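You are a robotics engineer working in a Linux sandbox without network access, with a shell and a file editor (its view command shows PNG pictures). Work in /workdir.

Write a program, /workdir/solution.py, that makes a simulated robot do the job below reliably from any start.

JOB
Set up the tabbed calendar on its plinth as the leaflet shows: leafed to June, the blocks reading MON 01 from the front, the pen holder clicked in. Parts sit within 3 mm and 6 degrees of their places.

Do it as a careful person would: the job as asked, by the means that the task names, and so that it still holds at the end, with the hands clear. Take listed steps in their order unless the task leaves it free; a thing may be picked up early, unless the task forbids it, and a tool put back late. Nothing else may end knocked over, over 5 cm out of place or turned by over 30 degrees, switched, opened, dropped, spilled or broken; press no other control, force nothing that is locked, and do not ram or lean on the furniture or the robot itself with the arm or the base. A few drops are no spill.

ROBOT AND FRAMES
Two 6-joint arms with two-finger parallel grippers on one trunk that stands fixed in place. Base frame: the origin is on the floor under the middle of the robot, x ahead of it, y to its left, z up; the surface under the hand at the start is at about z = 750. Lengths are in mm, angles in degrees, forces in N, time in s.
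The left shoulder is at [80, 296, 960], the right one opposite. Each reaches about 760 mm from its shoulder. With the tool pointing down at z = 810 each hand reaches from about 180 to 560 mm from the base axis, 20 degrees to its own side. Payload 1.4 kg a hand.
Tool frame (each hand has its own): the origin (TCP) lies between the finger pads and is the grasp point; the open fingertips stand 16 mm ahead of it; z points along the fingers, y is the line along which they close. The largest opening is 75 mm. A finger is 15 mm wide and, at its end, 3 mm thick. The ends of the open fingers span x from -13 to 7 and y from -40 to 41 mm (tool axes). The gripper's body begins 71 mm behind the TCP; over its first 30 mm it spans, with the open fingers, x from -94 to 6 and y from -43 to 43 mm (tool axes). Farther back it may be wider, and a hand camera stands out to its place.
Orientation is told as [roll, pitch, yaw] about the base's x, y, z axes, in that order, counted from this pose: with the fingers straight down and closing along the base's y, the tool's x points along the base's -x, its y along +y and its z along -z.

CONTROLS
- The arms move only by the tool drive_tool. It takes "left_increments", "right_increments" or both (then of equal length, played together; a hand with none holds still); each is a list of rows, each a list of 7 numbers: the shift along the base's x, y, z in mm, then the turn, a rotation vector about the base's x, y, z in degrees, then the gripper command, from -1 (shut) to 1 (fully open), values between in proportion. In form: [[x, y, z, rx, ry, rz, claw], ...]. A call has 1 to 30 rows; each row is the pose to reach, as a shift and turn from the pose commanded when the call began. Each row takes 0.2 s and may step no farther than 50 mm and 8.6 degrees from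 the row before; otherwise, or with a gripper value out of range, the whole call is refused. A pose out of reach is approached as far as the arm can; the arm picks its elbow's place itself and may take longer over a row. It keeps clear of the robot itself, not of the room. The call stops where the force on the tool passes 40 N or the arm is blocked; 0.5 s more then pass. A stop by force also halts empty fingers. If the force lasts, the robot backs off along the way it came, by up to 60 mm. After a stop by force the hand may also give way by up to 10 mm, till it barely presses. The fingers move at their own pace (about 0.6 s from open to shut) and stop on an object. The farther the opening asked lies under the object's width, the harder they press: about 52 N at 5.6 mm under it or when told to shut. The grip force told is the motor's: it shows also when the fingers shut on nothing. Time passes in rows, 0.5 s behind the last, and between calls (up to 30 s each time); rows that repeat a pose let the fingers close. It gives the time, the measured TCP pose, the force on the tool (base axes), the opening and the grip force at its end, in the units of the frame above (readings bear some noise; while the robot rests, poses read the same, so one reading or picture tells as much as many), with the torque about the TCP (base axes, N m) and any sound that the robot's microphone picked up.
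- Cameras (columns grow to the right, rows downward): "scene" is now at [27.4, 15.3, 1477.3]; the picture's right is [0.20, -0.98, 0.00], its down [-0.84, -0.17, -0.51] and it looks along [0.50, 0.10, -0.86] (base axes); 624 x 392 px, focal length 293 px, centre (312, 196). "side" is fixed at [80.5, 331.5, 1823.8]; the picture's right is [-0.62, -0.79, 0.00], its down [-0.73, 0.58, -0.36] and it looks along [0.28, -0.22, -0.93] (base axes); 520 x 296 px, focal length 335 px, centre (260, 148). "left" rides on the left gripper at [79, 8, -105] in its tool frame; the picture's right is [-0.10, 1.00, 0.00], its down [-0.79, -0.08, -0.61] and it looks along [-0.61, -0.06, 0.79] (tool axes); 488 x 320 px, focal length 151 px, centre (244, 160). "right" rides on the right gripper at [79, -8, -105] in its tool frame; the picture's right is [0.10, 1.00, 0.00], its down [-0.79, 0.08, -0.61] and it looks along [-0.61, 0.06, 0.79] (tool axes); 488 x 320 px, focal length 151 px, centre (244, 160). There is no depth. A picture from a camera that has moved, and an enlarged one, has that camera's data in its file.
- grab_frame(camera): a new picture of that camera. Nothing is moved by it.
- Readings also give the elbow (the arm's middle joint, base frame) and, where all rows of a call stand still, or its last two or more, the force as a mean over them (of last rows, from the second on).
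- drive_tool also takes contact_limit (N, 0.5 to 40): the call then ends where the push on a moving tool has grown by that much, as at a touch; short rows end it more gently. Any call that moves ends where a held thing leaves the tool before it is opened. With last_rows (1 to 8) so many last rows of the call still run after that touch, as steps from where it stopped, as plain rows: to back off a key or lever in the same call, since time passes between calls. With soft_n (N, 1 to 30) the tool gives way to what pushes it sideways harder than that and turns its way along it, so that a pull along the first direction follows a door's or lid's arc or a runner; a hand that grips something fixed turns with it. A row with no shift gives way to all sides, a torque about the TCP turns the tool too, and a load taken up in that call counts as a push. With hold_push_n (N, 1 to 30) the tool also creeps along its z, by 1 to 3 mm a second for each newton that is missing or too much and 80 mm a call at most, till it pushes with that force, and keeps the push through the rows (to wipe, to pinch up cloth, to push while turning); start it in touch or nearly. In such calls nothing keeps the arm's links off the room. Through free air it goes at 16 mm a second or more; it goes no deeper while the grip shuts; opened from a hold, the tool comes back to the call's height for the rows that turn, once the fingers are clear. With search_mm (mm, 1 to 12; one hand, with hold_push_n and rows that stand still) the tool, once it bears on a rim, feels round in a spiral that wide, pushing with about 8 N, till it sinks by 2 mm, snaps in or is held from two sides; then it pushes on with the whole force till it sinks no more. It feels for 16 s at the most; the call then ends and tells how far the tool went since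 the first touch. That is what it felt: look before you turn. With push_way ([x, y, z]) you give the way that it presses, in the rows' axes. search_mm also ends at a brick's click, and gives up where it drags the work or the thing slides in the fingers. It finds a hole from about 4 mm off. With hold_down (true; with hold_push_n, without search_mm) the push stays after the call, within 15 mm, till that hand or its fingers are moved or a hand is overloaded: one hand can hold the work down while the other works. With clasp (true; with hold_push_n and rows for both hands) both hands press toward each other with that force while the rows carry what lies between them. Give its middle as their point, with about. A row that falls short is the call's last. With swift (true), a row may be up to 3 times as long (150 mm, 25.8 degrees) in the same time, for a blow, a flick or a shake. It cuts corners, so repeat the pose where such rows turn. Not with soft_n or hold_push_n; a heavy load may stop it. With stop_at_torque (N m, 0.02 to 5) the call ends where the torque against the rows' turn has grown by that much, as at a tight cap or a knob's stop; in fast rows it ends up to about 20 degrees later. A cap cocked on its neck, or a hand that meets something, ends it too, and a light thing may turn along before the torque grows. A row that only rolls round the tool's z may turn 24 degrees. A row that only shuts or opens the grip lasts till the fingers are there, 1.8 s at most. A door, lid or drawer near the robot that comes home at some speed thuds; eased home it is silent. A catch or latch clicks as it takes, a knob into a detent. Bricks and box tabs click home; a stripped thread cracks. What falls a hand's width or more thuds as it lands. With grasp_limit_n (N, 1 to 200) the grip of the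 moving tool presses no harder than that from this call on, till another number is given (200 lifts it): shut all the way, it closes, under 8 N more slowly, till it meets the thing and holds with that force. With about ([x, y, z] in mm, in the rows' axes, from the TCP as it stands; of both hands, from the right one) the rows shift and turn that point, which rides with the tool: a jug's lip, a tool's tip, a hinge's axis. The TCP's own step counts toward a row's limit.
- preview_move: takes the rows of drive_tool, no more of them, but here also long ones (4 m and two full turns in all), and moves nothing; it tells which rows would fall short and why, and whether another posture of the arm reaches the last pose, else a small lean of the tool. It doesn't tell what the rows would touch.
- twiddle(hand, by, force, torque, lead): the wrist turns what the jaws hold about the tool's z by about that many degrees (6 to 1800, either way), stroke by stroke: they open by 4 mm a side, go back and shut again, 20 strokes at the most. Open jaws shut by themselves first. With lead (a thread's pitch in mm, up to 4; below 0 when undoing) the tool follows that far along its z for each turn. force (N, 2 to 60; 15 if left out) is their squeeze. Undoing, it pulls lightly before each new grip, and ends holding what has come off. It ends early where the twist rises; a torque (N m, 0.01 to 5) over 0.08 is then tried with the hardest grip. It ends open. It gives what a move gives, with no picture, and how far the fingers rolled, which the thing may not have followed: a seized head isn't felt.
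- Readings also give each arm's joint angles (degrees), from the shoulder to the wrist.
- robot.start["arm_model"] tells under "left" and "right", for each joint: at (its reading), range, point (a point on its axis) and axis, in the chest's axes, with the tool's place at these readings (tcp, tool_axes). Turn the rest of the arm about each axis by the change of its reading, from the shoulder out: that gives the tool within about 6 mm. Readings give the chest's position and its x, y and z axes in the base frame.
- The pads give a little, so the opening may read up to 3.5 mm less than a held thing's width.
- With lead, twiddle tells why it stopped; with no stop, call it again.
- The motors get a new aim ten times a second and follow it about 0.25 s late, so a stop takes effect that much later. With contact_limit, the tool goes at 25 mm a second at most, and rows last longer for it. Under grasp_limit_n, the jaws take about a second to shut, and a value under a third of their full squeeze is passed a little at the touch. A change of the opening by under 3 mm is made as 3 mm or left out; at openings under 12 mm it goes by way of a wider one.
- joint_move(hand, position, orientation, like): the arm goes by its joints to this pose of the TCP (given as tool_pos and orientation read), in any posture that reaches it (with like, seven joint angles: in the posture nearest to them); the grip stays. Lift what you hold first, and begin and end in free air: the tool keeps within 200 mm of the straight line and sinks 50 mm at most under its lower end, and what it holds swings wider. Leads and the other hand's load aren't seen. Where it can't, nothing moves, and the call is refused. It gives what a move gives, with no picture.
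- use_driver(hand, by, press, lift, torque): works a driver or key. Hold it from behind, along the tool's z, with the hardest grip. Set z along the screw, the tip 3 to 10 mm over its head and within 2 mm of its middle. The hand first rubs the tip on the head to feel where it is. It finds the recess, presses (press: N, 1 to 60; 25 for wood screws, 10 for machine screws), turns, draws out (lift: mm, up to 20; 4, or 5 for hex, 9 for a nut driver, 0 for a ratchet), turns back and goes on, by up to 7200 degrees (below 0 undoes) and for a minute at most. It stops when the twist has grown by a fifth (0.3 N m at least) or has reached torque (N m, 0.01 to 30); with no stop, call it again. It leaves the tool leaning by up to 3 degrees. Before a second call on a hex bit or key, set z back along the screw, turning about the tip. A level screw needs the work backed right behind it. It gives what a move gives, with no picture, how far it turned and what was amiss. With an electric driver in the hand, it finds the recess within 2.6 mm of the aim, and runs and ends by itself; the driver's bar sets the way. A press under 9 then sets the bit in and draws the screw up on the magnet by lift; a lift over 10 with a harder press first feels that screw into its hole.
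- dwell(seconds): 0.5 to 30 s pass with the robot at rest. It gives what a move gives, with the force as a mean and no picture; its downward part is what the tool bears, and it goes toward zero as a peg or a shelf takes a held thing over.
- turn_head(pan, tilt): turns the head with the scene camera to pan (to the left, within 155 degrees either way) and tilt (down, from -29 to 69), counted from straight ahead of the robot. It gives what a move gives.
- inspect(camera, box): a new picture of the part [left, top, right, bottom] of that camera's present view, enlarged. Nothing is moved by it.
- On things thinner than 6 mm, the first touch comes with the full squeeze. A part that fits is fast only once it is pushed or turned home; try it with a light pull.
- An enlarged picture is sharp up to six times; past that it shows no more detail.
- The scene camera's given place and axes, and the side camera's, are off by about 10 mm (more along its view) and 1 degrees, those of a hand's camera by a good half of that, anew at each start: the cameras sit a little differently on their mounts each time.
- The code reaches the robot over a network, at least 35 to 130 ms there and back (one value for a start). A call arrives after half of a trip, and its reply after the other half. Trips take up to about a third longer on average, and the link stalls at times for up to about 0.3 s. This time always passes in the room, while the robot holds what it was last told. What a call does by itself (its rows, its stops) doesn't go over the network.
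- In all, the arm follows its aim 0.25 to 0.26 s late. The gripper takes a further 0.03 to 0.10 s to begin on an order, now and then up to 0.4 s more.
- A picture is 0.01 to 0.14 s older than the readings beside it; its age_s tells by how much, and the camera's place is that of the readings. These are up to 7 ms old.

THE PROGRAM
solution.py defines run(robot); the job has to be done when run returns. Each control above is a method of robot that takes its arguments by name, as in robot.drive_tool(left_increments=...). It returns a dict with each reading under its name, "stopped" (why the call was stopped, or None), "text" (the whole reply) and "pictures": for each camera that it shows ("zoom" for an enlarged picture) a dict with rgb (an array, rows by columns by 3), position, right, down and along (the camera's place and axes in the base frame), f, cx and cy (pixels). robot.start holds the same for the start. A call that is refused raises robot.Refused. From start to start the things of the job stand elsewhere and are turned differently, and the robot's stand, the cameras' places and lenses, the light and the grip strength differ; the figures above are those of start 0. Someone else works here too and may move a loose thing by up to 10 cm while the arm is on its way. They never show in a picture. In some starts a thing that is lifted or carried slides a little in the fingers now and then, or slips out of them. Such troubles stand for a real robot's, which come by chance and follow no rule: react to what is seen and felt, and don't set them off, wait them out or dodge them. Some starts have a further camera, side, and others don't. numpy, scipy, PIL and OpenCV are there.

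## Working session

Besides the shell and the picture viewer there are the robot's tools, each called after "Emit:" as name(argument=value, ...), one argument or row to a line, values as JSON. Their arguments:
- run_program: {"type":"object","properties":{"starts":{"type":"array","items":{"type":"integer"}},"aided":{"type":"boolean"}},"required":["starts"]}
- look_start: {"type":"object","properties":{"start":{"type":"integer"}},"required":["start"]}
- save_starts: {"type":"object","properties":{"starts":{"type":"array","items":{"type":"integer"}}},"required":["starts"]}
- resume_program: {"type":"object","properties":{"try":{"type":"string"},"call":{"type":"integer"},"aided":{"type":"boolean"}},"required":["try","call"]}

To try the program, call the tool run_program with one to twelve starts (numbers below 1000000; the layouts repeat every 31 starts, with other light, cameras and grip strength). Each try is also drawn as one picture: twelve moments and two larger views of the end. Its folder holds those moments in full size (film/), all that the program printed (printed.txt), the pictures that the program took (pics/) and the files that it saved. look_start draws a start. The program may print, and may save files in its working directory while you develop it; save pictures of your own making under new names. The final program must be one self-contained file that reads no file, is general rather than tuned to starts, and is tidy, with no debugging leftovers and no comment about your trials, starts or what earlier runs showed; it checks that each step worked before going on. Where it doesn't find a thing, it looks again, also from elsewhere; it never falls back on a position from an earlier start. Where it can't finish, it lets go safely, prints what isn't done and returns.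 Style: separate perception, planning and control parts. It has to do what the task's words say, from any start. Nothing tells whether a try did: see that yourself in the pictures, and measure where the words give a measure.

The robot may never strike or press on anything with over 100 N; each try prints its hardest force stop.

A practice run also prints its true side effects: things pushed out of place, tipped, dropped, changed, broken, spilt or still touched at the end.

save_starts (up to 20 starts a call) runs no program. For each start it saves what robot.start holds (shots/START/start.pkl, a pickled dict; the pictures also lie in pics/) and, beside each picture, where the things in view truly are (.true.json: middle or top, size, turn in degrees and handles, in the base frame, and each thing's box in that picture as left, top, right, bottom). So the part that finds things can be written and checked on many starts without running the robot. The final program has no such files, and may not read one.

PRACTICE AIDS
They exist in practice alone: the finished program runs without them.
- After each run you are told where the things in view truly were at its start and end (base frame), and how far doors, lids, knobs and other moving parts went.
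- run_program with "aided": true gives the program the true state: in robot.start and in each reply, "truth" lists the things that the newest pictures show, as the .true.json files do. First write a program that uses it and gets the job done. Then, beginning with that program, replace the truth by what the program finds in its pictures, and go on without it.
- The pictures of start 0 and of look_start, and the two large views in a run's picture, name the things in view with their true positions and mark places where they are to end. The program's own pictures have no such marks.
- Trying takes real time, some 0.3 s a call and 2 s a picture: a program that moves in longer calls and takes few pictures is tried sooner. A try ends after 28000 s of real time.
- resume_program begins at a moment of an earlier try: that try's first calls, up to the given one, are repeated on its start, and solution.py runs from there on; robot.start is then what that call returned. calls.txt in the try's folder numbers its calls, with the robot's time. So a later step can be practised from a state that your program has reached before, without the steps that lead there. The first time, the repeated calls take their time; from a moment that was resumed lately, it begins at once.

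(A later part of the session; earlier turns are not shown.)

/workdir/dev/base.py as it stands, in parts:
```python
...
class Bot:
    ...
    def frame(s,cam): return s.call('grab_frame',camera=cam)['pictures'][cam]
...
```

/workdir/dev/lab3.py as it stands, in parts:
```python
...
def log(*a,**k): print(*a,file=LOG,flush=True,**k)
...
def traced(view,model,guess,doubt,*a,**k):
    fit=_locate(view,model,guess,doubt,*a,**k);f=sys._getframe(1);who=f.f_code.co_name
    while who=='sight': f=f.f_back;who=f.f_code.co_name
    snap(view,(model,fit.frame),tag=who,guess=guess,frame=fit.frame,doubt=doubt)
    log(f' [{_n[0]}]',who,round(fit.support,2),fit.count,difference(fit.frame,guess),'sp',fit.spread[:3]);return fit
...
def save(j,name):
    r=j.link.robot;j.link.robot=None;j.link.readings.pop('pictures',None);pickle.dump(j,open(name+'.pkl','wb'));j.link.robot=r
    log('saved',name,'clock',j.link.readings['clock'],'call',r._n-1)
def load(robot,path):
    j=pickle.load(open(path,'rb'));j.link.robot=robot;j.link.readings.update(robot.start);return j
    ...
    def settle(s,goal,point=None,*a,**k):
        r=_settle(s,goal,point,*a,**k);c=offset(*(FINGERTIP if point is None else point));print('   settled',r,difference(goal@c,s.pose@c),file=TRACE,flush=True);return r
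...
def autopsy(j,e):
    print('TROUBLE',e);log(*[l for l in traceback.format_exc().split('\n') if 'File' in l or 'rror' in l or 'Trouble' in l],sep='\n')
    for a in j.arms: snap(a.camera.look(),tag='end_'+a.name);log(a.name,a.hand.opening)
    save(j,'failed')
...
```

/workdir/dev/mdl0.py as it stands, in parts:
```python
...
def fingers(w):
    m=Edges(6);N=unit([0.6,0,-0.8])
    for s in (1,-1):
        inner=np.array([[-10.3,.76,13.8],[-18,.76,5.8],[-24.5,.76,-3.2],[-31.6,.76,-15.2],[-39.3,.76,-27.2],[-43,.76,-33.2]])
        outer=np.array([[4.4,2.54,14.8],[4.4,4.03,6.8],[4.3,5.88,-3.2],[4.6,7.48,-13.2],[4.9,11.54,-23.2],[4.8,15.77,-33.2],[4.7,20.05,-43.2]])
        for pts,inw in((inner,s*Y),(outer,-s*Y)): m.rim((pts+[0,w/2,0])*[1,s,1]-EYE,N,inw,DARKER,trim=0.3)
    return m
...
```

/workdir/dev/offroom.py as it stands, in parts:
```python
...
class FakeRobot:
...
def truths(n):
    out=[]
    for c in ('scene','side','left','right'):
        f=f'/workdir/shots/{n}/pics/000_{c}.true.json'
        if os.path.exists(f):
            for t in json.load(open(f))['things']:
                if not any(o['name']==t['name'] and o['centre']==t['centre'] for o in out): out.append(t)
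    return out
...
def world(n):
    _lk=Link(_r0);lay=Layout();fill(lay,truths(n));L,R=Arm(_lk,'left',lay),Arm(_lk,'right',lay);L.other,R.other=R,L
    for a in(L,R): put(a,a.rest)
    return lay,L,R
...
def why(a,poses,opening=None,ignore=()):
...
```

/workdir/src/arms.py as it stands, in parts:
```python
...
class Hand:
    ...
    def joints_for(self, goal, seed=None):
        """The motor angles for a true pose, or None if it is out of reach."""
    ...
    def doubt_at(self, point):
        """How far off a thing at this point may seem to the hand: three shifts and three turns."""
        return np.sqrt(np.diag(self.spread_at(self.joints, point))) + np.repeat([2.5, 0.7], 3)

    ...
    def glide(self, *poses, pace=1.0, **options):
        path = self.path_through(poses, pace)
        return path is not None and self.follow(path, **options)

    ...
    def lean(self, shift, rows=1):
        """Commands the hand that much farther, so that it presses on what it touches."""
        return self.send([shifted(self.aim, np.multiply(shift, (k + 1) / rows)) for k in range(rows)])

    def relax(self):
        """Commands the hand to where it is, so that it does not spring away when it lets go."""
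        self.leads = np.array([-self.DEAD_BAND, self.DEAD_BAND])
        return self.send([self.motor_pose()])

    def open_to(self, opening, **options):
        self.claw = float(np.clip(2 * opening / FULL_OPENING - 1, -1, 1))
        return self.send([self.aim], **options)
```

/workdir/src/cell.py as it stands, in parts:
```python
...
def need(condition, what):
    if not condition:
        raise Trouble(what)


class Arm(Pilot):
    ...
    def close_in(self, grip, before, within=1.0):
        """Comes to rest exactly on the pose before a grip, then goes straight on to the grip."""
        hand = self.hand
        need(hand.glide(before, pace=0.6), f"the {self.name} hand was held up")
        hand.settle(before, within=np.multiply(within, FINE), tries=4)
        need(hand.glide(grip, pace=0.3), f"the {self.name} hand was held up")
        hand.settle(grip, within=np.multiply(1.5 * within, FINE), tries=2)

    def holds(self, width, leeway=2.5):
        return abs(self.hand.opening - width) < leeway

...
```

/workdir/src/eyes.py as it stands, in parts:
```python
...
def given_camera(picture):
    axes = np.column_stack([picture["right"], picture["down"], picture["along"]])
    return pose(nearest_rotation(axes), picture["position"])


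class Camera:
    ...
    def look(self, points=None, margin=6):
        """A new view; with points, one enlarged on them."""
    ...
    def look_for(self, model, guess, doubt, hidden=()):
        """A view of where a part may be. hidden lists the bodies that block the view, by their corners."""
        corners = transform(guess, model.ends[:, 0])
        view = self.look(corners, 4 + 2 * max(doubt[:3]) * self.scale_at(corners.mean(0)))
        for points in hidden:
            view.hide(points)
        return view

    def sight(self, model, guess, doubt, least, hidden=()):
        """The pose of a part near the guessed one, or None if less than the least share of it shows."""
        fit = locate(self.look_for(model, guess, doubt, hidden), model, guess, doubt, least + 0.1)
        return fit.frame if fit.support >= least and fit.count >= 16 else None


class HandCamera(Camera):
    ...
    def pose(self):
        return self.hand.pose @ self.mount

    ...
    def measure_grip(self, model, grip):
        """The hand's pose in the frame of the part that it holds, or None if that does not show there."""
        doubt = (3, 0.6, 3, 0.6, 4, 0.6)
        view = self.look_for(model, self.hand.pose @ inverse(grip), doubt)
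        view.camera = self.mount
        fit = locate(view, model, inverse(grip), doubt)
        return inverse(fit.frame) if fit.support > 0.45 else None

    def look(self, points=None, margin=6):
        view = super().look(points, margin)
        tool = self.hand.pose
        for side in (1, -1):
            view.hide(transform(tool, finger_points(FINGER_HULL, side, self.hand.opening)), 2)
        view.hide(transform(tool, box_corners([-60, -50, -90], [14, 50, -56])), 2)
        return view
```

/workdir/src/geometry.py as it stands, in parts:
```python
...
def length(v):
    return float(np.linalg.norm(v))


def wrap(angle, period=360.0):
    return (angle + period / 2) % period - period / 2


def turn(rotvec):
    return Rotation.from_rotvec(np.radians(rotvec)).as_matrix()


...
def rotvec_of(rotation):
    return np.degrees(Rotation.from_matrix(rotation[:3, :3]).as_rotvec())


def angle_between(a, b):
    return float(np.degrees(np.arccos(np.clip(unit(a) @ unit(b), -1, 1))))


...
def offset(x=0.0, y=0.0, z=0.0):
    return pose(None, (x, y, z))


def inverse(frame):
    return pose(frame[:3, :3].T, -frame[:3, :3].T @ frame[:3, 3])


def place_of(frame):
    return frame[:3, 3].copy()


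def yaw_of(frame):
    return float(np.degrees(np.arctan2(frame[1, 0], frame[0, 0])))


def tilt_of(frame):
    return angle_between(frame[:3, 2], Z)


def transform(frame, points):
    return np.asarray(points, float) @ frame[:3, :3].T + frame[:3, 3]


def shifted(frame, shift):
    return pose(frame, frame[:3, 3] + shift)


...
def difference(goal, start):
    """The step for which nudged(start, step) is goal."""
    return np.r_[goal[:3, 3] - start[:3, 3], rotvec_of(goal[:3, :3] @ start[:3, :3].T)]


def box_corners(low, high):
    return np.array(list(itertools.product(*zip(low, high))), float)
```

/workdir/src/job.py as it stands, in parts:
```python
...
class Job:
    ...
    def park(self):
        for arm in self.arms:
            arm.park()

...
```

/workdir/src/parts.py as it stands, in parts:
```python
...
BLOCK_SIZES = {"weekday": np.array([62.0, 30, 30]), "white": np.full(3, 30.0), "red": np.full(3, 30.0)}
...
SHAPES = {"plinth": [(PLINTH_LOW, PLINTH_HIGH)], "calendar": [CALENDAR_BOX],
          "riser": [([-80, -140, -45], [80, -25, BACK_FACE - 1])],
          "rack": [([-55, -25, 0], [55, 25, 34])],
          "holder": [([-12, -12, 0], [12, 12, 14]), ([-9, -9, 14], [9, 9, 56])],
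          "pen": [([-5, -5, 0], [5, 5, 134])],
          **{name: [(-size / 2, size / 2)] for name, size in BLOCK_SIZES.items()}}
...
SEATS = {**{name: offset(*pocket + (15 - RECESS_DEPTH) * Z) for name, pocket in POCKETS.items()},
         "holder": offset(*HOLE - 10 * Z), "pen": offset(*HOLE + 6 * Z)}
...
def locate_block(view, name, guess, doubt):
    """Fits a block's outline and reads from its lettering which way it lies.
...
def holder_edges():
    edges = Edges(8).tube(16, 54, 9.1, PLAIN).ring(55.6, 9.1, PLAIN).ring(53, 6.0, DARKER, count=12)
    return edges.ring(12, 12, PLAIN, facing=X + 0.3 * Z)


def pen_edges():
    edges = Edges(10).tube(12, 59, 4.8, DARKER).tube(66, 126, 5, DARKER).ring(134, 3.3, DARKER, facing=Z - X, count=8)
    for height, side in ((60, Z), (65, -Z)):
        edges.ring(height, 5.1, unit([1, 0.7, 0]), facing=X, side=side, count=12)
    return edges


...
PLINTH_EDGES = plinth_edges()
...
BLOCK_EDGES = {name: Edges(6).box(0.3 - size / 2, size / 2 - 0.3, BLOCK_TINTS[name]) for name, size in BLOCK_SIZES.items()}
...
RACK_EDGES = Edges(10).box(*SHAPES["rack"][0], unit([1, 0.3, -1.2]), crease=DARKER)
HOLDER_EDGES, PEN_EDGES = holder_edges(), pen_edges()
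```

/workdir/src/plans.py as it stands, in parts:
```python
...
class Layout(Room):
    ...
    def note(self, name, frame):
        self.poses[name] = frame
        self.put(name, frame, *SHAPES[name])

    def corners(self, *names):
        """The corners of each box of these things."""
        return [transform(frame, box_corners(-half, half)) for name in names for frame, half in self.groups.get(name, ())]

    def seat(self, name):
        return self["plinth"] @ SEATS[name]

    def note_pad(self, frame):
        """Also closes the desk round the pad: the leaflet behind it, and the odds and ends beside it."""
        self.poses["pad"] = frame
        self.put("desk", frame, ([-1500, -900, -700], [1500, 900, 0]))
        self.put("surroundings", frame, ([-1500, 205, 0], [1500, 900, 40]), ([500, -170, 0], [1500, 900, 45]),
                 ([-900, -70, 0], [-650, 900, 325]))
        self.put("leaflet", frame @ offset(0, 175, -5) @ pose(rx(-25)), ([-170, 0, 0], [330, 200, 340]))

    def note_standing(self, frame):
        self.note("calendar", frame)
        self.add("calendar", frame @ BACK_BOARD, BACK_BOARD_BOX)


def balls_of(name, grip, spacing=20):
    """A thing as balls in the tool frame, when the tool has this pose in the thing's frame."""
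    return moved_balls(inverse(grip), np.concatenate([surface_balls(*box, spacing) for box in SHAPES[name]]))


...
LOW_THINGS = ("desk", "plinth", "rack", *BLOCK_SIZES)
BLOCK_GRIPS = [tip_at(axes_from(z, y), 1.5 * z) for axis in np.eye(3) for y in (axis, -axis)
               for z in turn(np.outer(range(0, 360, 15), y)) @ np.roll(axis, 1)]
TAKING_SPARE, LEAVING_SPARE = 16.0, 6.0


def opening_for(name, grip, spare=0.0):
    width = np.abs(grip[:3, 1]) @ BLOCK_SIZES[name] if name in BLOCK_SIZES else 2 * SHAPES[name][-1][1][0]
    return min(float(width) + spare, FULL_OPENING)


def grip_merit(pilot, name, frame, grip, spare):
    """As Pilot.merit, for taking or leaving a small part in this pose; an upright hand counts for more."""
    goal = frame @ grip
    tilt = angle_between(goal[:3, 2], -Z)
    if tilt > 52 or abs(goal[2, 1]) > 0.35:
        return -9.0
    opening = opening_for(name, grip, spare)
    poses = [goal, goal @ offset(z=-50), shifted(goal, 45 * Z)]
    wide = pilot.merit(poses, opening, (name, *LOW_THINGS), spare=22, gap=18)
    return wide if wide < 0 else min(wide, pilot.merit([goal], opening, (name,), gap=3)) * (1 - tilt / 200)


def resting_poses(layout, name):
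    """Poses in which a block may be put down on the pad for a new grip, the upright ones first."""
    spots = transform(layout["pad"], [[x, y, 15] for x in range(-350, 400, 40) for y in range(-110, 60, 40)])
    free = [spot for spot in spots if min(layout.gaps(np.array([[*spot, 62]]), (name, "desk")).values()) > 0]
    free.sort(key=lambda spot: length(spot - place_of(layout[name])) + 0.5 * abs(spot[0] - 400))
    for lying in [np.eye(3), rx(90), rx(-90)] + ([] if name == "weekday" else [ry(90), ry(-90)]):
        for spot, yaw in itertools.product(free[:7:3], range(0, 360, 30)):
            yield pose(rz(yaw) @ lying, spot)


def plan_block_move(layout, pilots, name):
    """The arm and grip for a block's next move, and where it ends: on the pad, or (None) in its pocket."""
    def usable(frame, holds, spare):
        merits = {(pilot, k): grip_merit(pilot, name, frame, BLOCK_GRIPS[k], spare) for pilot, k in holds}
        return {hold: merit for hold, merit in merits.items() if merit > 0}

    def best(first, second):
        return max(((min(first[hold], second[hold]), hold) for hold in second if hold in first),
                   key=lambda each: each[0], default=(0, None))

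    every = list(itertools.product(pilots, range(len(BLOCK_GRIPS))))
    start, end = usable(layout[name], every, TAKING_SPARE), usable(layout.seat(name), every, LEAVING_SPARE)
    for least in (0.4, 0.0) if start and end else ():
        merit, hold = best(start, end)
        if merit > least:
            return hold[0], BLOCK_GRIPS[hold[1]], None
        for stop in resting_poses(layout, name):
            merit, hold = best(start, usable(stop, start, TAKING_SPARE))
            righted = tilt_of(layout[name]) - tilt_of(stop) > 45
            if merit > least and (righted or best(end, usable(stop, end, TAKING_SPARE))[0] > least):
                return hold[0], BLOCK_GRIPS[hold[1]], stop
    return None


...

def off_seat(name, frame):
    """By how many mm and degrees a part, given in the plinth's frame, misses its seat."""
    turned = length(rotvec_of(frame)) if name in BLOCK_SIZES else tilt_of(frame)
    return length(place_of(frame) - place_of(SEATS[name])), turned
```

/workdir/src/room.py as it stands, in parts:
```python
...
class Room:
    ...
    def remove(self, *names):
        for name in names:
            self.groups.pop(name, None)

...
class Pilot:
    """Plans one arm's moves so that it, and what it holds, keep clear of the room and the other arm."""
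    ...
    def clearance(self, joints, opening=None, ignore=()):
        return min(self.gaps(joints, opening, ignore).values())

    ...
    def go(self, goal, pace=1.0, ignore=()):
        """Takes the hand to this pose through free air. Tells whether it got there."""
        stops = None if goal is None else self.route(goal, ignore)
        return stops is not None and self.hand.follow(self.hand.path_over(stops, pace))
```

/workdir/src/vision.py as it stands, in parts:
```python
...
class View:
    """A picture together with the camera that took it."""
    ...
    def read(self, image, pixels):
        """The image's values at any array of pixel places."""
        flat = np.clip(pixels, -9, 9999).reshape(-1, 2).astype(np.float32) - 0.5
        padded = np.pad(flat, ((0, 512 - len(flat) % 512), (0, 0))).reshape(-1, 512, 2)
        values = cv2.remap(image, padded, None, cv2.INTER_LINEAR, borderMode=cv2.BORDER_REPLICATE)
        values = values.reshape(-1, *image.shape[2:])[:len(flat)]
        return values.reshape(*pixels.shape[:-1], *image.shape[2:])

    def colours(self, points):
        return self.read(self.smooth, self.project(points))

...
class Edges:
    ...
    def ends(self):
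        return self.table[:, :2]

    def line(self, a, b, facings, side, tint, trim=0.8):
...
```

```bash
cd /workdir; cat > /tmp/pl2.py <<'E'
from offroom import *
def show(lay,arms,k,F,spare,lim=52):
    for a in arms:
        for g in BLOCK_GRIPS:
            G=F@g;t=angle_between(G[:3,2],-Z)
            if t>lim or abs(G[2,1])>.35: continue
            w=why(a,[G,G@offset(z=-50),shifted(G,45*Z)],opening_for(k,g,spare),(k,*LOW_THINGS))
            if 'unreach' in w: continue
            print(a.name[0],G[:3,1].round(1),G[:3,2].round(2),f'{grip_merit(a,k,F,g,spare):.2f}',w,'|',why(a,[G],opening_for(k,g,spare),(k,)))
lay,L,R=world(19);lay.note_standing(lay['plinth']@STANDING)
for k in('weekday','white'): lay.note(k,lay.seat(k))
print(place_of(lay.seat('red')));show(lay,(R,L),'red',lay.seat('red'),6)
for n in(3,5):
    lay,L,R=world(n);lay.note_standing(lay['plinth']@STANDING)
    print(n,place_of(lay['white']),transform(inverse(lay['pad']),place_of(lay['white'])),yaw_of(lay['white']));show(lay,(R,),'white',lay['white'],16,65)
E
./py /tmp/pl2.py
```

```text
[ 453.6 -106.3  783. ]
r [-0.  1.  0.] [ 0.7  0.  -0.7] 0.00 calendar:44/J3:49 calendar:87/J3:44 calendar:55/J3:51 | white:2/J3:49
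r [-0.  1.  0.] [ 0.5  0.  -0.9] 0.03 calendar:34/J3:65 calendar:69/J3:62 calendar:45/J3:68 | white:2/J3:65
r [-0.  1.  0.] [ 0.3  0.  -1. ] 0.00 calendar:4/J4:53 calendar:28/J4:46 calendar:15/J4:45 | white:2/J4:53
r [-0.  1.  0.] [ 0.  0. -1.] -0.83 calendar:-13/J4:29 calendar:-5/J4:20 calendar:-5/J4:21 | calendar:-13/J4:29
r [1. 0. 0.] [ 0. -0. -1.] -0.32 calendar:-4/J6:7 calendar:36/J6:7 calendar:35/J6:7 | calendar:-4/J6:7
r [1. 0. 0.] [-0.   0.3 -1. ] -0.79 calendar:-12/J6:12 calendar:26/J6:14 calendar:24/J6:12 | calendar:-12/J6:12
r [1. 0. 0.] [-0.   0.5 -0.9] -0.79 calendar:-12/J6:17 calendar:21/J6:21 calendar:4/J6:17 | calendar:-12/J6:17
r [1. 0. 0.] [-0.   0.7 -0.7] -0.95 calendar:8/J6:20 calendar:23/J6:28 calendar:19/J6:20 | plinth:-2/J6:20
r [-1. -0.  0.] [-0.   0.7 -0.7] -0.62 calendar:-9/J5:45 calendar:20/J6:40 calendar:28/J5:45 | calendar:-9/J5:45
r [-1. -0.  0.] [-0.   0.5 -0.9] 0.09 calendar:4/J6:50 calendar:31/J4:45 calendar:32/J4:46 | calendar:4/J6:50
r [-1. -0.  0.] [-0.   0.3 -1. ] 0.28 calendar:7/J4:44 calendar:35/J4:36 calendar:34/J4:36 | plinth:7/J4:44
r [-1. -0.  0.] [-0.  0. -1.] -0.09 calendar:0/J4:33 calendar:36/J4:24 calendar:35/J4:25 | calendar:0/J4:33
r [-1. -0.  0.] [ 0.  -0.3 -1. ] -0.41 calendar:-5/J4:18 calendar:18/J4:7 calendar:15/J4:11 | calendar:-5/J4:18
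l [-0.  1.  0.] [ 0.7  0.  -0.7] -0.00 calendar:44/J5:48 calendar:87/J5:51 calendar:55/J5:45 | white:2/J5:48
l [-0.  1.  0.] [ 0.5  0.  -0.9] 0.03 calendar:34/J4:26 calendar:69/J4:30 calendar:45/J4:19 | white:2/J4:26
l [1. 0. 0.] [ 0.  -0.7 -0.7] -1.12 calendar:17/J5:50 calendar:26/J5:52 calendar:28/J5:47 | weekday:-2/J5:50
l [1. 0. 0.] [ 0.  -0.5 -0.9] 0.70 calendar:21/J4:27 calendar:31/J4:31 calendar:32/J4:21 | plinth:6/J4:27
3 [ 654. -266.  768.] [345. 174.  13.] 9.999999999999998
r [-0.2  1.   0. ] [ 0.8  0.1 -0.5] -9.00 pen:-5/J4:56 pen:-2/J4:53 pen:-3/J4:63 | desk:-16/J4:56
r [-0.2  1.   0. ] [ 0.7  0.1 -0.7] -0.54 pen:-8/J2:57 pen:-2/J2:68 pen:-3/J2:55 | pen:-8/J2:57
r [-0.2  1.   0. ] [ 0.5  0.1 -0.9] -0.08 pen:0/J3:27 pen:-4/J4:38 pen:8/J3:22 | pen:0/J3:27
5 [ 609. -228.  768.] [359. 176.  13.] 103.0
r [-0.2  1.   0. ] [ 0.8  0.2 -0.5] -9.00 pen:-3/J4:49 pen:-4/J4:46 pen:-3/J4:56 | desk:-16/J4:49
r [-0.2  1.   0. ] [ 0.7  0.2 -0.7] -0.26 pen:-3/J2:71 pen:-3/J3:67 pen:-3/J2:70 | pen:-3/J2:71
r [-0.2  1.   0. ] [ 0.5  0.1 -0.9] -0.20 pen:-2/J2:49 pen:-2/J4:56 pen:6/J4:45 | pen:-2/J2:49
```

```bash
cd /workdir; python3 - <<'E'
p='src/plans.py';s=open(p).read()
a=s.index("def grip_merit");b=s.index("def resting_poses")
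s=s[:a]+'''def grip_merit(pilot, name, frame, grip, spare):
    """As Pilot.merit, for taking or leaving a small part in this pose; an upright hand counts for more."""
    goal = frame @ grip
    tilt = angle_between(goal[:3, 2], -Z)
    if tilt > 52 or abs(goal[2, 1]) > 0.35:
        return -9.0
    opening = opening_for(name, grip, spare)
    poses = [goal, goal @ offset(z=-50), shifted(goal, 45 * Z)]
    merit = pilot.merit(poses, opening, (name, *LOW_THINGS), spare=22, gap=18)
    if merit > 0:
        merit = min(merit, pilot.clearance(pilot.hand.joints_for(goal), opening, (name,)) / 4)
    return merit * (1 - tilt / 200)


class Move:
    """How a small part is taken and where it goes.

    grip is the hand's pose in the part's frame, once the part is turned by twist about the vertical:
    a round part is only thought so, a block is turned by the closing fingers. The part ends at the
    pose end in the frame of base, which is the plinth or the pad.
    """

    def __init__(self, name, arm, grip, twist, base, end):
        self.name, self.arm, self.grip, self.twist, self.base, self.end = name, arm, grip, twist, base, end


def twisted(frame, twist):
    return pose(rz(twist) @ frame[:3, :3], place_of(frame))


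def taking_spare(name, twist):
    return 16 + (0.5 * abs(twist) if name in BLOCK_SIZES else 8)


'''+s[b:]
s=s.replace("TAKING_SPARE, LEAVING_SPARE = 16.0, 6.0","LEAVING_SPARE = 6.0")
a=s.index("def plan_block_move");b=s.index("def off_seat")
s=s[:a]+'''def plan_block_move(layout, arms, name):
    """A block's next move: into its pocket, or onto the pad where no one grip does for both ends."""
    def usable(frame, holds, spare):
        merits = {(arm, k): grip_merit(arm, name, frame, BLOCK_GRIPS[k], spare) for arm, k in holds}
        return {hold: merit for hold, merit in merits.items() if merit > least}

    def shared(first, second):
        return max(first.keys() & second.keys(), key=lambda hold: min(first[hold], second[hold]), default=None)

    every = list(itertools.product(arms, range(len(BLOCK_GRIPS))))
    for least, twist in itertools.product((0.35, 0.0), (0, 14, -14, 28, -28)):
        start = usable(twisted(layout[name], twist), every, taking_spare(name, twist))
        end = start and usable(layout.seat(name), every, LEAVING_SPARE)
        if end and (hold := shared(start, end)):
            return Move(name, hold[0], BLOCK_GRIPS[hold[1]], twist, "plinth", SEATS[name])
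        for stop in resting_poses(layout, name) if end else ():
            hold = shared(start, usable(stop, start, taking_spare(name, 0)))
            if hold and (tilt_of(layout[name]) - tilt_of(stop) > 45 or usable(stop, end, taking_spare(name, 0))):
                return Move(name, hold[0], BLOCK_GRIPS[hold[1]], twist, "pad", inverse(layout["pad"]) @ stop)
    return None


def plan_rod_move(layout, arms, name):
    """The move of the holder or the pen into its seat."""
    def best_twist(arm, frame, grip):
        return max((grip_merit(arm, name, twisted(frame, twist), grip, taking_spare(name, 0)), twist)
                   for twist in range(0, 360, 15))

    options = []
    for arm, tilt in itertools.product(arms, (0, 15, -15, 30, -30, 45, -45)):
        rotation = ry(tilt) @ TOOL_DOWN
        grip = pose(rotation, {"holder": 38, "pen": 92}[name] * Z - rotation @ [-4, 0, 4])
        (first, twist), (second, last) = (best_twist(arm, frame, grip) for frame in (layout[name], layout.seat(name)))
        options.append((min(first, second), Move(name, arm, grip, twist, "plinth", twisted(SEATS[name], last))))
    merit, move = max(options, key=lambda each: each[0])
    return move if merit > 0 else None


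'''+s[b:]
open(p,'w').write(s)
E
cat > /tmp/pl.py <<'E'
from offroom import *
import time
for n in map(int,sys.argv[1:]):
    lay,L,R=world(n);lay.note('plinth',lay['pad']@offset(37,28,18)) if n in(2,12,15) else None
    lay.note_standing(lay['plinth']@STANDING);out=[];t=time.time()
    for k in('weekday','white','red','holder','pen'):
        if k not in lay.poses: continue
        for _ in range(4):
            m=(plan_block_move if k in BLOCK_SIZES else plan_rod_move)(lay,(R,L),k)
            if m is None: out.append(k+' NONE');break
            a,g=m.arm,m.grip;e=lay[m.base]@m.end
            out.append(f"{k[:3]}:{a.name[0]}{'xyz'[abs(g[:3,1]).argmax()]}{angle_between((e@g)[:3,2],-Z):.0f}{'*' if m.base=='pad' else ''}{f'~{m.twist}' if m.twist and k in BLOCK_SIZES else ''} {grip_merit(a,k,twisted(lay[k],m.twist),g,16):.1f}/{grip_merit(a,k,e,g,6):.1f}")
            lay.note(k,e)
            if m.base=='plinth': break
    print(n,' | '.join(out),f'{time.time()-t:.0f}s',flush=True)
E
(./py /tmp/pl.py 0 2 3 5 8 > /tmp/o1 & ./py /tmp/pl.py 11 12 14 19 > /tmp/o2; wait; cat /tmp/o1 /tmp/o2)
```

```text
0 wee:rx0* 1.0/1.0 | wee:lx30 0.8/0.8 | whi:ry0* 1.0/1.0 | whi:rx30 0.6/0.4 | red:rx30 0.8/0.4 | hol:ly45 0.8/0.8 | pen:ry15 0.9/0.9 9s
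2 wee:rx30 0.8/0.8 | whi:ly15 0.9/0.9 | red:rx0* 1.0/1.0 | red:ry15 0.9/0.4 | hol:ry45 0.8/0.8 | pen:ry15 0.9/0.9 8s
3 wee:lx45 0.8/0.8 | white NONE | red:rx30 0.8/0.8 | hol:ry45 0.8/0.8 | pen:ry30 0.9/0.9 10s
5 wee:ry30 0.9/0.5 | whi:rx45*~14 0.3/0.8 | whi:ry30 0.9/0.9 | red:ry15 0.9/0.9 | hol:ry15 0.8/0.7 | pen:ry15 0.9/0.9 10s
8 wee:rx30 0.8/0.8 | whi:rx0* 1.0/1.0 | whi:ry15 0.4/0.6 | red:ry15 0.9/0.4 | hol:ry45 0.8/0.8 | pen:ry15 0.9/0.9 9s
11 wee:ry30 0.9/0.9 | whi:ry0* 1.0/1.0 | whi:ly15 0.4/0.5 | red:ry0* 1.0/1.0 | red:rx30 0.6/0.4 | hol:ry45 0.8/0.8 | pen:ry15 0.9/0.9 9s
12 wee:ry15 0.8/0.9 | whi:rx30* 0.3/0.6 | whi:rx15* 0.9/0.8 | whi:ry15 0.9/0.9 | red:ry0 0.9/0.6 | hol:ry0 1.0/0.8 | pen:ry15 0.9/0.9 10s
14 wee:lx45 0.6/0.8 | whi:rx45 0.8/0.4 | red:ry0* 1.0/1.0 | red:rx30 0.8/0.5 | hol:ry45 0.8/0.8 | pen:ry30 0.9/0.9 9s
19 wee:rx0* 1.0/1.0 | wee:ry15 0.9/0.6 | whi:rx30 0.8/0.4 | red:rx0* 0.4/0.6 | red:rx30 0.8/0.4 | hol:ry45 0.8/0.8 | pen:ry30 0.9/0.9 10s
```

```bash
cd /workdir; sed -i '/^lay,L,R=world(19)/,$d' /tmp/pl2.py; cat >> /tmp/pl2.py <<'E'
lay,L,R=world(3);lay.note_standing(lay['plinth']@STANDING)
print([t for t in truths(3) if t['name'] in('date cube','desk pen','pen holder')])
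for tw in(0,14,28,42,-14,-28):
    print(tw);show(lay,(R,),'white',twisted(lay['white'],tw),16+abs(tw)/2,52)
E
./py /tmp/pl2.py; ./dbg 034_start3 2 0.8 dbg_00?_white dbg_005
```

```text
[{'name': 'date cube', 'centre': [654.0, -266.0, 768.0], 'size': [30.0, 30.0, 30.0], 'yaw': 10.0, 'tilt': 10, 'foot_top_z': [750.0, 786.0], 'box': [392, 177, 403, 189]}, {'name': 'date cube', 'centre': [467.0, -317.0, 770.0], 'size': [30.0, 30.0, 30.0], 'yaw': -122.0, 'tilt': 0, 'foot_top_z': [755.0, 785.0], 'box': [413, 220, 428, 235]}, {'name': 'desk pen', 'centre': [579.0, -251.0, 827.0], 'size': [10.0, 10.0, 134.0], 'yaw': -90.0, 'tilt': 2, 'foot_top_z': [760.0, 894.0], 'box': [395, 175, 409, 196]}, {'name': 'pen holder', 'centre': [580.0, -193.0, 807.0], 'size': [24.0, 24.0, 56.0], 'yaw': -90.0, 'tilt': 0, 'foot_top_z': [779.0, 835.0], 'box': [377, 183, 386, 196]}]
0
r [-0.2  1.   0. ] [ 0.7  0.1 -0.7] -0.42 pen:-8/J2:57 pen:-2/J2:68 pen:-3/J2:55 | pen:-8/J2:57
r [-0.2  1.   0. ] [ 0.5  0.1 -0.9] -0.07 pen:0/J3:27 pen:-4/J4:38 pen:8/J3:22 | pen:0/J3:27
14
r [-0.4  0.9  0. ] [ 0.7  0.3 -0.7] -0.15 pen:-1/J2:53 pen:-3/J5:64 pen:-1/J2:51 | pen:-1/J2:53
r [-0.4  0.9  0. ] [ 0.5  0.2 -0.9] -0.22 pen:-3/J3:23 pen:-3/J4:33 pen:3/J3:18 | pen:-3/J3:23
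28
r [0.8 0.6 0. ] [ 0.4 -0.6 -0.7] -0.49 leaflet:-9/J3:20 pen:-3/J4:26 pen:0/J3:16 | leaflet:-9/J3:20
r [-0.8 -0.6  0. ] [ 0.3 -0.4 -0.9] -0.57 holder:-10/J6:1 pen:-2/J6:4 pen:-3/J6:1 | holder:-10/J6:1
r [-0.8 -0.6  0. ] [ 0.4 -0.6 -0.7] -0.98 holder:-21/J6:0 holder:-3/J6:5 holder:-6/J6:0 | holder:-21/J6:0
r [-0.6  0.8  0. ] [ 0.6  0.4 -0.7] -0.10 pen:-0/J2:45 pen:1/J5:54 pen:-0/J5:43 | pen:-0/J2:45
r [-0.6  0.8  0. ] [ 0.4  0.3 -0.9] -0.06 surroundings:1/J3:14 pen:1/J4:24 pen:8/J3:6 | surroundings:1/J3:14
42
r [0.6 0.8 0. ] [ 0.6 -0.4 -0.7] -0.61 leaflet:-12/J5:39 pen:-4/J5:48 pen:-0/J5:37 | leaflet:-12/J5:39
r [0.6 0.8 0. ] [ 0.4 -0.3 -0.9] -0.66 leaflet:-12/J3:6 pen:-0/J4:17 leaflet:4/J3:-12 | leaflet:-12/J3:6
r [-0.8  0.6  0. ] [ 0.4  0.6 -0.7] -0.15 surroundings:-1/J5:31 pen:6/J5:38 pen:7/J5:28 | surroundings:-1/J5:31
-14
r [0.1 1.  0. ] [ 0.7 -0.1 -0.7] -1.11 pen:-24/J2:57 pen:-1/J2:68 pen:-0/J2:55 | pen:-24/J2:57
r [0.1 1.  0. ] [ 0.5 -0.  -0.9] -0.22 pen:-3/J3:27 pen:-0/J4:38 pen:13/J3:22 | pen:-3/J3:27
-28
r [0.3 1.  0. ] [ 0.7 -0.2 -0.7] -1.17 pen:-25/J2:53 pen:-1/J5:64 pen:-1/J2:51 | pen:-25/J2:53
r [0.3 1.  0. ] [ 0.5 -0.1 -0.9] -0.40 pen:-7/J3:23 pen:-0/J4:33 pen:11/J3:18 | pen:-7/J3:23
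dbg_009_white.png dbg_005_tile.png
```

View /tmp/a.png

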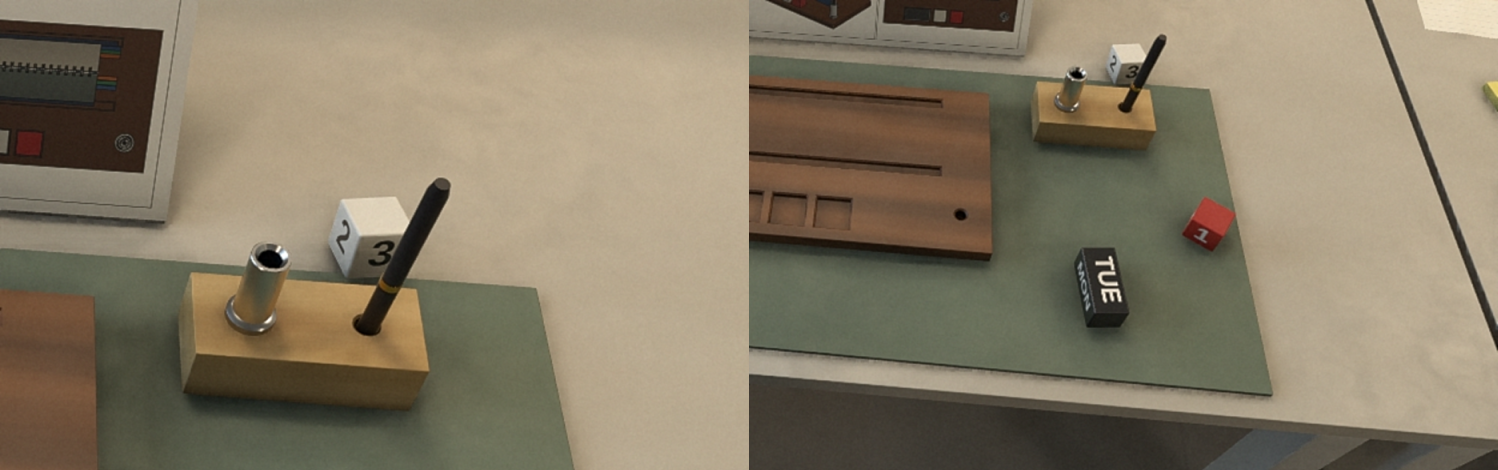

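```bash
cd /workdir; python3 - <<'E'
p='src/plans.py';s=open(p).read()
s=s.replace("    if tilt > 52 or abs(goal[2, 1]) > 0.35:","    if tilt > 52 or abs(goal[2, 1]) > 0.45:")
s=s.replace('''    poses = [goal, goal @ offset(z=-50), shifted(goal, 45 * Z)]
    merit = pilot.merit(poses, opening''','''    merit = pilot.merit([goal, shifted(goal, hover_for(name) * Z)], opening''')
s=s.replace('''def opening_for(''','''def hover_for(name):
    return 70.0 if name == "pen" else 45.0


def opening_for(''')
s=s.replace('''LEAVING_SPARE = 6.0''','''BLOCK_TWISTS = [pose(rx(lean) @ rz(yaw), abs(lean) / 2.5 * Z) for lean in (0, 15, -15) for yaw in (0, 14, -14, 28, -28)]
LEAVING_SPARE = 6.0''')
s=s.replace('''    return pose(rz(twist) @ frame[:3, :3], place_of(frame))''','''    return shifted(twist @ pose(frame), place_of(frame))''')
s=s.replace('''    return 16 + (0.5 * abs(twist) if name in BLOCK_SIZES else 8)''','''    return 16 + 0.4 * length(rotvec_of(twist)) if name in BLOCK_SIZES else 24''')
s=s.replace("itertools.product((0.35, 0.0), (0, 14, -14, 28, -28))","itertools.product((0.35, 0.0), BLOCK_TWISTS)")
s=s.replace("taking_spare(name, 0)","taking_spare(name)").replace("def taking_spare(name, twist):","def taking_spare(name, twist=np.eye(4)):")
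s=s.replace('''        return max((grip_merit(arm, name, twisted(frame, twist), grip, taking_spare(name)), twist)
                   for twist in range(0, 360, 15))''','''        twists = [pose(rz(yaw)) for yaw in range(0, 360, 15)]
        merits = [grip_merit(arm, name, twisted(frame, twist), grip, taking_spare(name)) for twist in twists]
        return max(merits), twists[np.argmax(merits)]''')
s=s.replace("once the part is turned by twist about the vertical:","once the part is turned by twist where it stands:")
s=s.replace("([-170, 0, 0], [330, 200, 340])","([-170, 0, 0], [250, 200, 340])")
open(p,'w').write(s)
E
sed -i "s/{f'~{m.twist}' if m.twist and k in BLOCK_SIZES else ''}/{f'~{rotvec_of(m.twist).round()}' if length(rotvec_of(m.twist))>1 and k in BLOCK_SIZES else ''}/" /tmp/pl.py
(./py /tmp/pl.py 3 > /tmp/o1 & ./py /tmp/pl.py 5 12 > /tmp/o2; wait; cat /tmp/o1 /tmp/o2)
cat > /tmp/rect.py <<'E'
from offroom import *
ims=[]
for n in range(20):
    lay,L,R=world(n);p=FakeRobot(n).start['pictures']['scene'];v=View(p,given_camera(p))
    F=lay['pad']@offset(0,175,-5)@pose(rx(-25));xs=np.arange(-300,450,2.);zs=np.arange(330,-30,-4.)
    P=transform(F,np.stack([*np.broadcast_arrays(xs[None],0,zs[:,None])],-1))
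    im=np.ascontiguousarray(v.colours(P).astype(np.uint8)[:,:,::-1])
    for x in(-170,250): cv2.line(im,((x+300)//2,0),((x+300)//2,99),(0,255,0))
    ims.append(im)
cv2.imwrite('/tmp/a.png',np.vstack([np.hstack(ims[i:i+4]) for i in range(0,20,4)]))
E
./py /tmp/rect.py
```

```text
3 wee:lx45 0.8/0.8 | whi:ry30*~[15.  0.  0.] 0.1/0.9 | whi:rx30 0.8/0.4 | red:ry15 0.9/0.7 | hol:ry45 0.8/0.8 | pen:ry30 0.9/0.9 13s
5 wee:ry45 0.7/0.7 | whi:rx30*~[15.  0.  0.] 0.5/0.8 | whi:ry30 0.9/0.9 | red:ry15 0.9/0.9 | hol:ry15 0.8/0.7 | pen:ry30 0.9/0.9 9s
12 wee:ry15 0.9/0.9 | whi:rx15*~[  0.   0. -14.] 0.4/0.8 | whi:ry15 0.9/0.9 | red:ry0 0.9/0.6 | hol:ry0 1.0/0.8 | pen:ry15 0.9/0.9 8s
```

View /tmp/a.png

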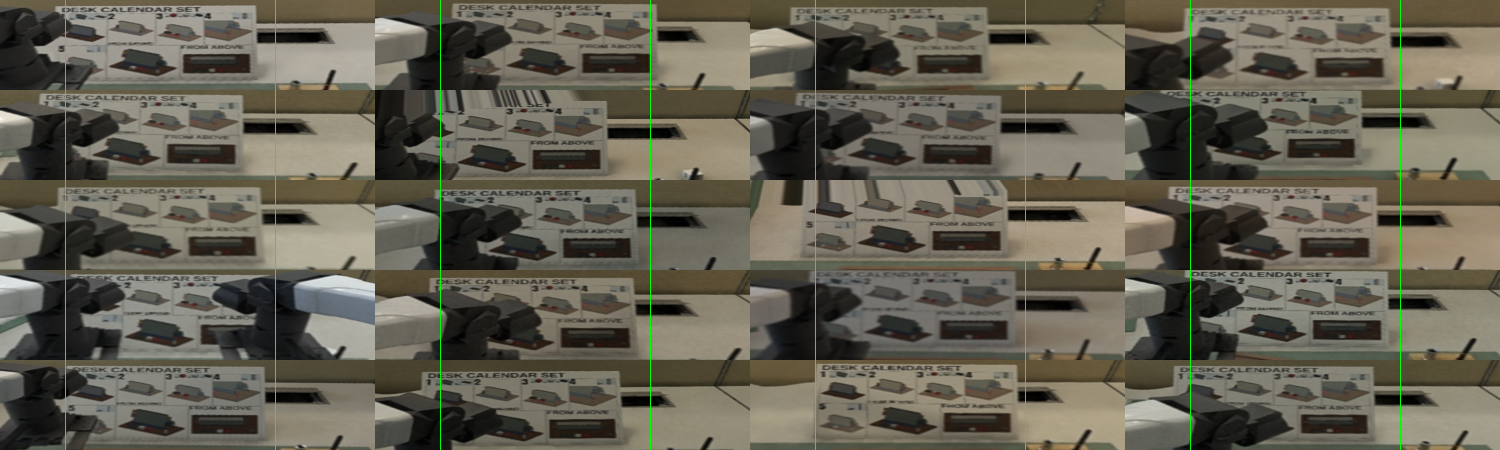

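```bash
cd /workdir; python3 - <<'E'
p='src/plans.py';s=open(p).read()
s=s.replace("([-170, 0, 0], [250, 200, 340])","([-220, 0, 0], [270, 200, 340])")
s=s.replace("twists = [pose(rz(yaw)) for yaw in range(0, 360, 15)]","twists = [pose(turn(angle * frame[:3, 2])) for angle in range(0, 360, 15)]")
open(p,'w').write(s)
p='src/parts.py';s=open(p).read()
s=s.replace("HOLDER_EDGES, PEN_EDGES = holder_edges(), pen_edges()",'PART_EDGES = {**BLOCK_EDGES, "holder": holder_edges(), "pen": pen_edges()}')
open(p,'w').write(s)
p='src/job.py';s=open(p).read()
s+='''
    # ---- steps 3 to 5: the blocks, the holder and the pen ----

    def sight_part(self, arm, name):
        """A small part's pose as a hand sees it from near by, or None."""
        layout, guess = self.layout, self.layout[name]
        if name in BLOCK_SIZES:
            doubt = arm.hand.doubt_at(place_of(guess)) + [2, 2, 0, 1, 1, 3]
            fit, _ = locate_block(arm.camera.look_for(BLOCK_EDGES[name], guess, doubt), name, guess, doubt)
            return fit.frame if fit.support > 0.55 else None
        rack = arm.sight(RACK_EDGES, layout["rack"], 0.5)
        if rack is None:
            return None
        return arm.camera.sight(PART_EDGES[name], rack @ inverse(layout["rack"]) @ guess, (1, 1, 0.5, 2, 2, 0.1), 0.45)

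    def take(self, move):
        """Picks a part up. Tells False, with the part's pose put right, if it lies otherwise than was thought."""
        arm, hand, name, grip = move.arm, move.arm.hand, move.name, move.grip
        guess, up = self.layout[name], hover_for(name) * Z
        hand.open_to(opening_for(name, grip, taking_spare(name, move.twist)))
        need(arm.go(shifted(twisted(guess, move.twist) @ grip, up)), f"there is no way to the {name}")
        seen = self.sight_part(arm, name)
        need(seen is not None, f"the {name} is not where it was")
        if (np.abs(difference(seen, guess)) > [15, 15, 10, 15, 15, 15]).any():
            self.layout.note(name, seen)
            return False
        goal = twisted(seen, move.twist) @ grip
        arm.close_in(goal, shifted(goal, 0.55 * up), within=1.5)
        hand.open_to(0, grasp_limit_n=200)
        hand.glide(shifted(goal, up), pace=0.3)
        need(arm.holds(opening_for(name, grip) - 1), f"the fingers missed the {name}")
        self.layout.remove(name)
        arm.load = balls_of(name, grip, 10)
        return True

    def bring(self, move, heights):
        """Takes the held part down over its place by these heights, measuring at each. Gives the hand's last goal."""
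        arm, hand, name, grip = move.arm, move.arm.hand, move.name, move.grip
        base = self.layout[move.base]
        need(arm.go(shifted(base @ move.end @ grip, hover_for(name) * Z), pace=0.7), f"there is no way for the {name}")
        for height in heights:
            need(arm.holds(opening_for(name, grip) - 1), f"the {name} slipped from the fingers")
            grip = arm.camera.measure_grip(PART_EDGES[name], grip)
            need(grip is not None, f"the {name} is not to be seen in the hand")
            if move.base == "plinth":
                held = transform(hand.pose @ inverse(grip), box_corners(*SHAPES[name][-1]))
                base = arm.sight(PLINTH_EDGES, base, 0.5, hidden=[held, *self.layout.corners("calendar", *SEATS)])
                need(base is not None, "the plinth is not where it was")
            goal = shifted(base @ move.end @ grip, height * Z)
            hand.glide(goal, pace=0.25)
            hand.settle(goal, place_of(inverse(grip)))
        return base @ move.end @ grip

    def leave(self, move):
        arm, hand = move.arm, move.arm.hand
        hand.relax()
        hand.open_to(opening_for(move.name, move.grip, LEAVING_SPARE if move.name in BLOCK_SIZES else 20))
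        arm.load = arm.load[:0]
        hand.glide(shifted(hand.pose, hover_for(move.name) * Z), pace=0.3)
        self.layout.note(move.name, self.layout[move.base] @ move.end)

    def move_block(self, name):
        move = plan_block_move(self.layout, self.arms[::-1], name)
        need(move is not None, f"the {name} block is out of reach")
        move.arm.other.park()
        if self.take(move):
            hand = move.arm.hand
            goal = self.bring(move, (12, 8) if move.base == "plinth" else (4,))
            hand.glide(shifted(goal, -1 * Z), pace=0.08, learn=False)
            hand.lean(-3 * Z)
            self.leave(move)
'''
open(p,'w').write(s)
E
cat > solution.py <<'E'
import sys; sys.path.insert(0,'/workdir/dev')
from lab3 import *
import lab3
def show(j,k):
    j.head.look(transform(j.layout['plinth'],box_corners([-200,-130,-20],[220,130,60])));T=j.link.readings['truth']
    p=[t for t in T if t['name']=='calendar plinth'][0];P=pose(rz(p['yaw']),np.array(p['centre'])+[0,0,9])
    for t in T:
        if t['name'] in('date cube','weekday block','pen holder','desk pen'): log('  ',k,t['name'],transform(inverse(P),t['centre']),round(wrap(t['yaw']-p['yaw'])),t['tilt'])
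def run(robot):
    j=load(robot,'/workdir/runs/034_start13/leafed.pkl')
    try:
        j.layout.note_pad(j.layout['pad'])
        for k in('weekday','white','red'):
            for _ in range(3):
                j.move_block(k);show(j,k)
                if off_seat(k,inverse(j.layout['plinth'])@j.layout[k])[0]<1: break
        j.park();save(j,'blocks')
    except Trouble as e: autopsy(j,e)
E
python3 - <<'E'
p='/workdir/dev/lab3.py';s=open(p).read()
s=s.replace("    while who=='sight': f=f.f_back","    while who in('sight','locate_block'): f=f.f_back")
open(p,'w').write(s)
E
tail -3 runs/034_start13/log.txt
```

```text
month 5 seat 2.7 [-0.1 -0.3  0.5 -0.8  0.3 -0.1]
   T tabbed calendar [427.0, -69.0, 855.0] -90.0 76 
saved leafed clock 239.0 call 158
```

Emit:
resume_program(
  try="034_start13",
  call=158,
  aided=true,
)

```text
start 13: the program ran to its end; ended at 257 s after 17 calls; force stops 0; side effects: set day is still touched; picture: runs/036_start13/film.png
truly, at the start (base frame, mm): calendar plinth middle [416.0, -88.0, 764.0], turned -90.0 degrees; date cube middle [418.0, -419.0, 770.0], turned 125.0 degrees; tabbed calendar middle [383.0, 250.0, 794.0], turned -90.0 degrees; weekday block middle [350.0, -368.0, 770.0], turned -169.0 degrees; date cube middle [479.0, -478.0, 770.0], turned 166.0 degrees; desk pen middle [487.0, -380.0, 827.0], turned -90.0 degrees; pen holder middle [488.0, -322.0, 807.0], turned -90.0 degrees; desk pad middle [388.0, -50.0, 752.0], turned -90.0 degrees; back board middle [372.0, 250.0, 792.0], turned to -0.0 degrees (shut 0.0, open 28.0); tabbed january leaf middle [392.0, 248.0, 798.0], turned to -0.0 degrees (shut 0.0, open 329.0); tabbed march leaf middle [393.0, 248.0, 798.0], turned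 to -0.0 degrees (shut 0.0, open 329.0); tabbed may leaf middle [393.0, 248.0, 797.0], turned to -0.0 degrees (shut 0.0, open 329.0); tabbed july leaf middle [393.0, 248.0, 797.0], turned to -0.0 degrees (shut 0.0, open 329.0); tabbed september leaf middle [394.0, 248.0, 796.0], turned to -0.0 degrees (shut 0.0, open 329.0); tabbed november leaf middle [394.0, 248.0, 796.0], turned to -0.0 degrees (shut 0.0, open 329.0); tabbed february leaf middle [392.0, 252.0, 798.0], turned to -0.0 degrees (shut 0.0, open 329.0)
truly, at the end (base frame, mm): calendar plinth middle [416.0, -88.0, 764.0], turned -90.0 degrees; date cube middle [418.0, -419.0, 770.0], turned 125.0 degrees; tabbed calendar middle [427.0, -69.0, 855.0], turned -90.0 degrees; weekday block middle [353.0, -9.0, 797.0], turned -90.0 degrees; date cube middle [479.0, -478.0, 770.0], turned 166.0 degrees; desk pen middle [487.0, -380.0, 827.0], turned -90.0 degrees; pen holder middle [488.0, -322.0, 807.0], turned -90.0 degrees; desk pad middle [388.0, -50.0, 752.0], turned -90.0 degrees; tabbed june leaf middle [427.0, -67.0, 865.0], turned to -0.0 degrees (shut 0.0, open 329.0); tabbed august leaf middle [427.0, -67.0, 865.0], turned to -0.0 degrees (shut 0.0, open 329.0); tabbed october leaf middle [428.0, -67.0, 865.0], turned to -0.0 degrees (shut 0.0, open 329.0); tabbed december leaf middle [428.0, -67.0, 865.0], turned to -0.0 degrees (shut 0.0, open 329.0); tabbed july leaf middle [427.0, -71.0, 865.0], turned to -0.0 degrees (shut 0.0, open 329.0); tabbed september leaf middle [428.0, -71.0, 865.0], turned to -0.0 degrees (shut 0.0, open 329.0); tabbed november leaf middle [428.0, -71.0, 865.0], turned to -0.0 degrees (shut 0.0, open 329.0); back board middle [468.0, -70.0, 843.0], turned to 28.0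 degrees (shut 0.0, open 28.0)
truly, parts that move: back board turns from 0 (shut) to 28 (open) degrees: -0 at the start, -0 to 28 on the way, 28 at the end; tabbed january leaf turns from 0 (shut) to 329 (open) degrees: -0 at the start, -0 to 330.1 on the way, 329.2 at the end; tabbed march leaf turns from 0 (shut) to 329 (open) degrees: -0 at the start, -0 to 329.9 on the way, 329.2 at the end; tabbed may leaf turns from 0 (shut) to 329 (open) degrees: -0 at the start, -0 to 329.2 on the way, 329.2 at the end; tabbed july leaf turns from 0 (shut) to 329 (open) degrees: -0 at the start, -0 to -0 on the way, -0 at the end; tabbed september leaf turns from 0 (shut) to 329 (open) degrees: -0 at the start, -0 to -0 on the way, -0 at the end; tabbed november leaf turns from 0 (shut) to 329 (open) degrees: -0 at the start, -0 to -0 on the way, -0 at the end; tabbed february leaf turns from 0 (shut) to 329 (open) degrees: -0 at the start, -0 to 330.1 on the way, 329.2 at the end
TROUBLE the plinth is not where it was
```

```bash
cd /workdir; cat runs/036_start13/log.txt; cat runs/036_start13/trace.txt; ./dbg 036_start13 3 0.7
```

```text
 [1] sight_part 1.0 45 [-1.7 -0.8 -1.  -0.7  2.6  0. ] sp [0.1 0.1 0.3]
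 [2] measure_grip 0.96 26 [-0.4 -0.4 -0.7  0.4 -1.9 -0.2] sp [0.1 0.2 0.2]
 [3] bring 1.0 19 [0.2 3.1 4.8 0.2 0.4 0.1] sp [0.2 0.6 1.6]
 [4] measure_grip 0.69 18 [ 2.  -0.9 -2.3 -0.2  2.1 -0.3] sp [0.2 0.2 0.3]
 [5] bring 0.88 15 [ 0.3 -0.  -0.9 -0.2  0.1  0. ] sp [0.2 0.5 1.5]
  File "solution.py", line 15, in run
  File "/workdir/src/job.py", line 273, in move_block
  File "/workdir/src/job.py", line 253, in bring
  File "/workdir/src/cell.py", line 13, in need
    raise Trouble(what)
cell.Trouble: the plinth is not where it was
left 0.0
right 29.2
saved failed clock 256.2 call 17
1 240.5 r 1 take/open_to/send2 [251.6, -498.7, 1011.1] [-2.1, -2.5, -1.1] w 46.2 0.0 F [0.2, 0.9, -2.7] 
2 242.5 r 7 take/go/send2 [354.5, -369.3, 830.1] [-1.0, -3.9, 9.5] w 46.2 0.1 F [1.8, -0.4, 1.8] 
4 243.4 r 1 close_in/glide/send2 [349.8, -370.9, 808.4] [-1.1, -0.2, 10.6] w 46.2 0.0 F [-2.5, -0.2, 0.3] 
   settled True [-0.8 -0.   0.4 -0.2 -0.1 -0.5]
5 244.4 r 2 close_in/glide/send2 [349.3, -371.9, 784.3] [-1.3, -0.3, 9.8] w 46.2 0.0 F [0.8, -0.7, 1.8] 
   settled True [-0.3  1.  -0.3  0.   0.   0.3]
6 245.9 r 1 take/open_to/send2 [348.7, -372.8, 783.4] [-1.4, -0.1, 9.6] w 29.2 52.1 F [2.3, 0.4, 3.2] 
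7 247.3 r 4 take/glide/send2 [348.1, -371.1, 828.4] [-1.1, 0.3, 9.9] w 29.2 51.8 F [-1.0, 0.0, -2.6] 
8 252.1 r 18 bring/go/send2 [334.2, -81.6, 953.7] [0.4, 0.4, 81.9] w 29.2 51.6 F [-0.6, -1.4, -0.6] 
9 253.8 r 6 bring/go/send2 [348.2, -0.7, 842.5] [-1.9, -2.7, 88.9] w 29.2 52.0 F [-1.9, -3.4, 0.4] 
12 255.4 r 3 bring/glide/send2 [348.7, 1.1, 814.1] [-1.2, -1.0, 89.0] w 29.2 52.2 F [-1.8, -1.5, 0.1] 
13 256.2 r 1 settle/settle/send2 [348.6, 1.4, 815.1] [-0.7, -1.5, 88.8] w 29.2 51.5 F [3.6, 4.0, -2.3] 
   settled True [ 0.2  0.7 -0.  -0.7 -0.5  0.2]
dbg_001_sight_part.png dbg_002_measure_grip.png dbg_003_bring.png dbg_004_measure_grip.png dbg_005_bring.png dbg_006_end_left.png dbg_007_end_right.png
```

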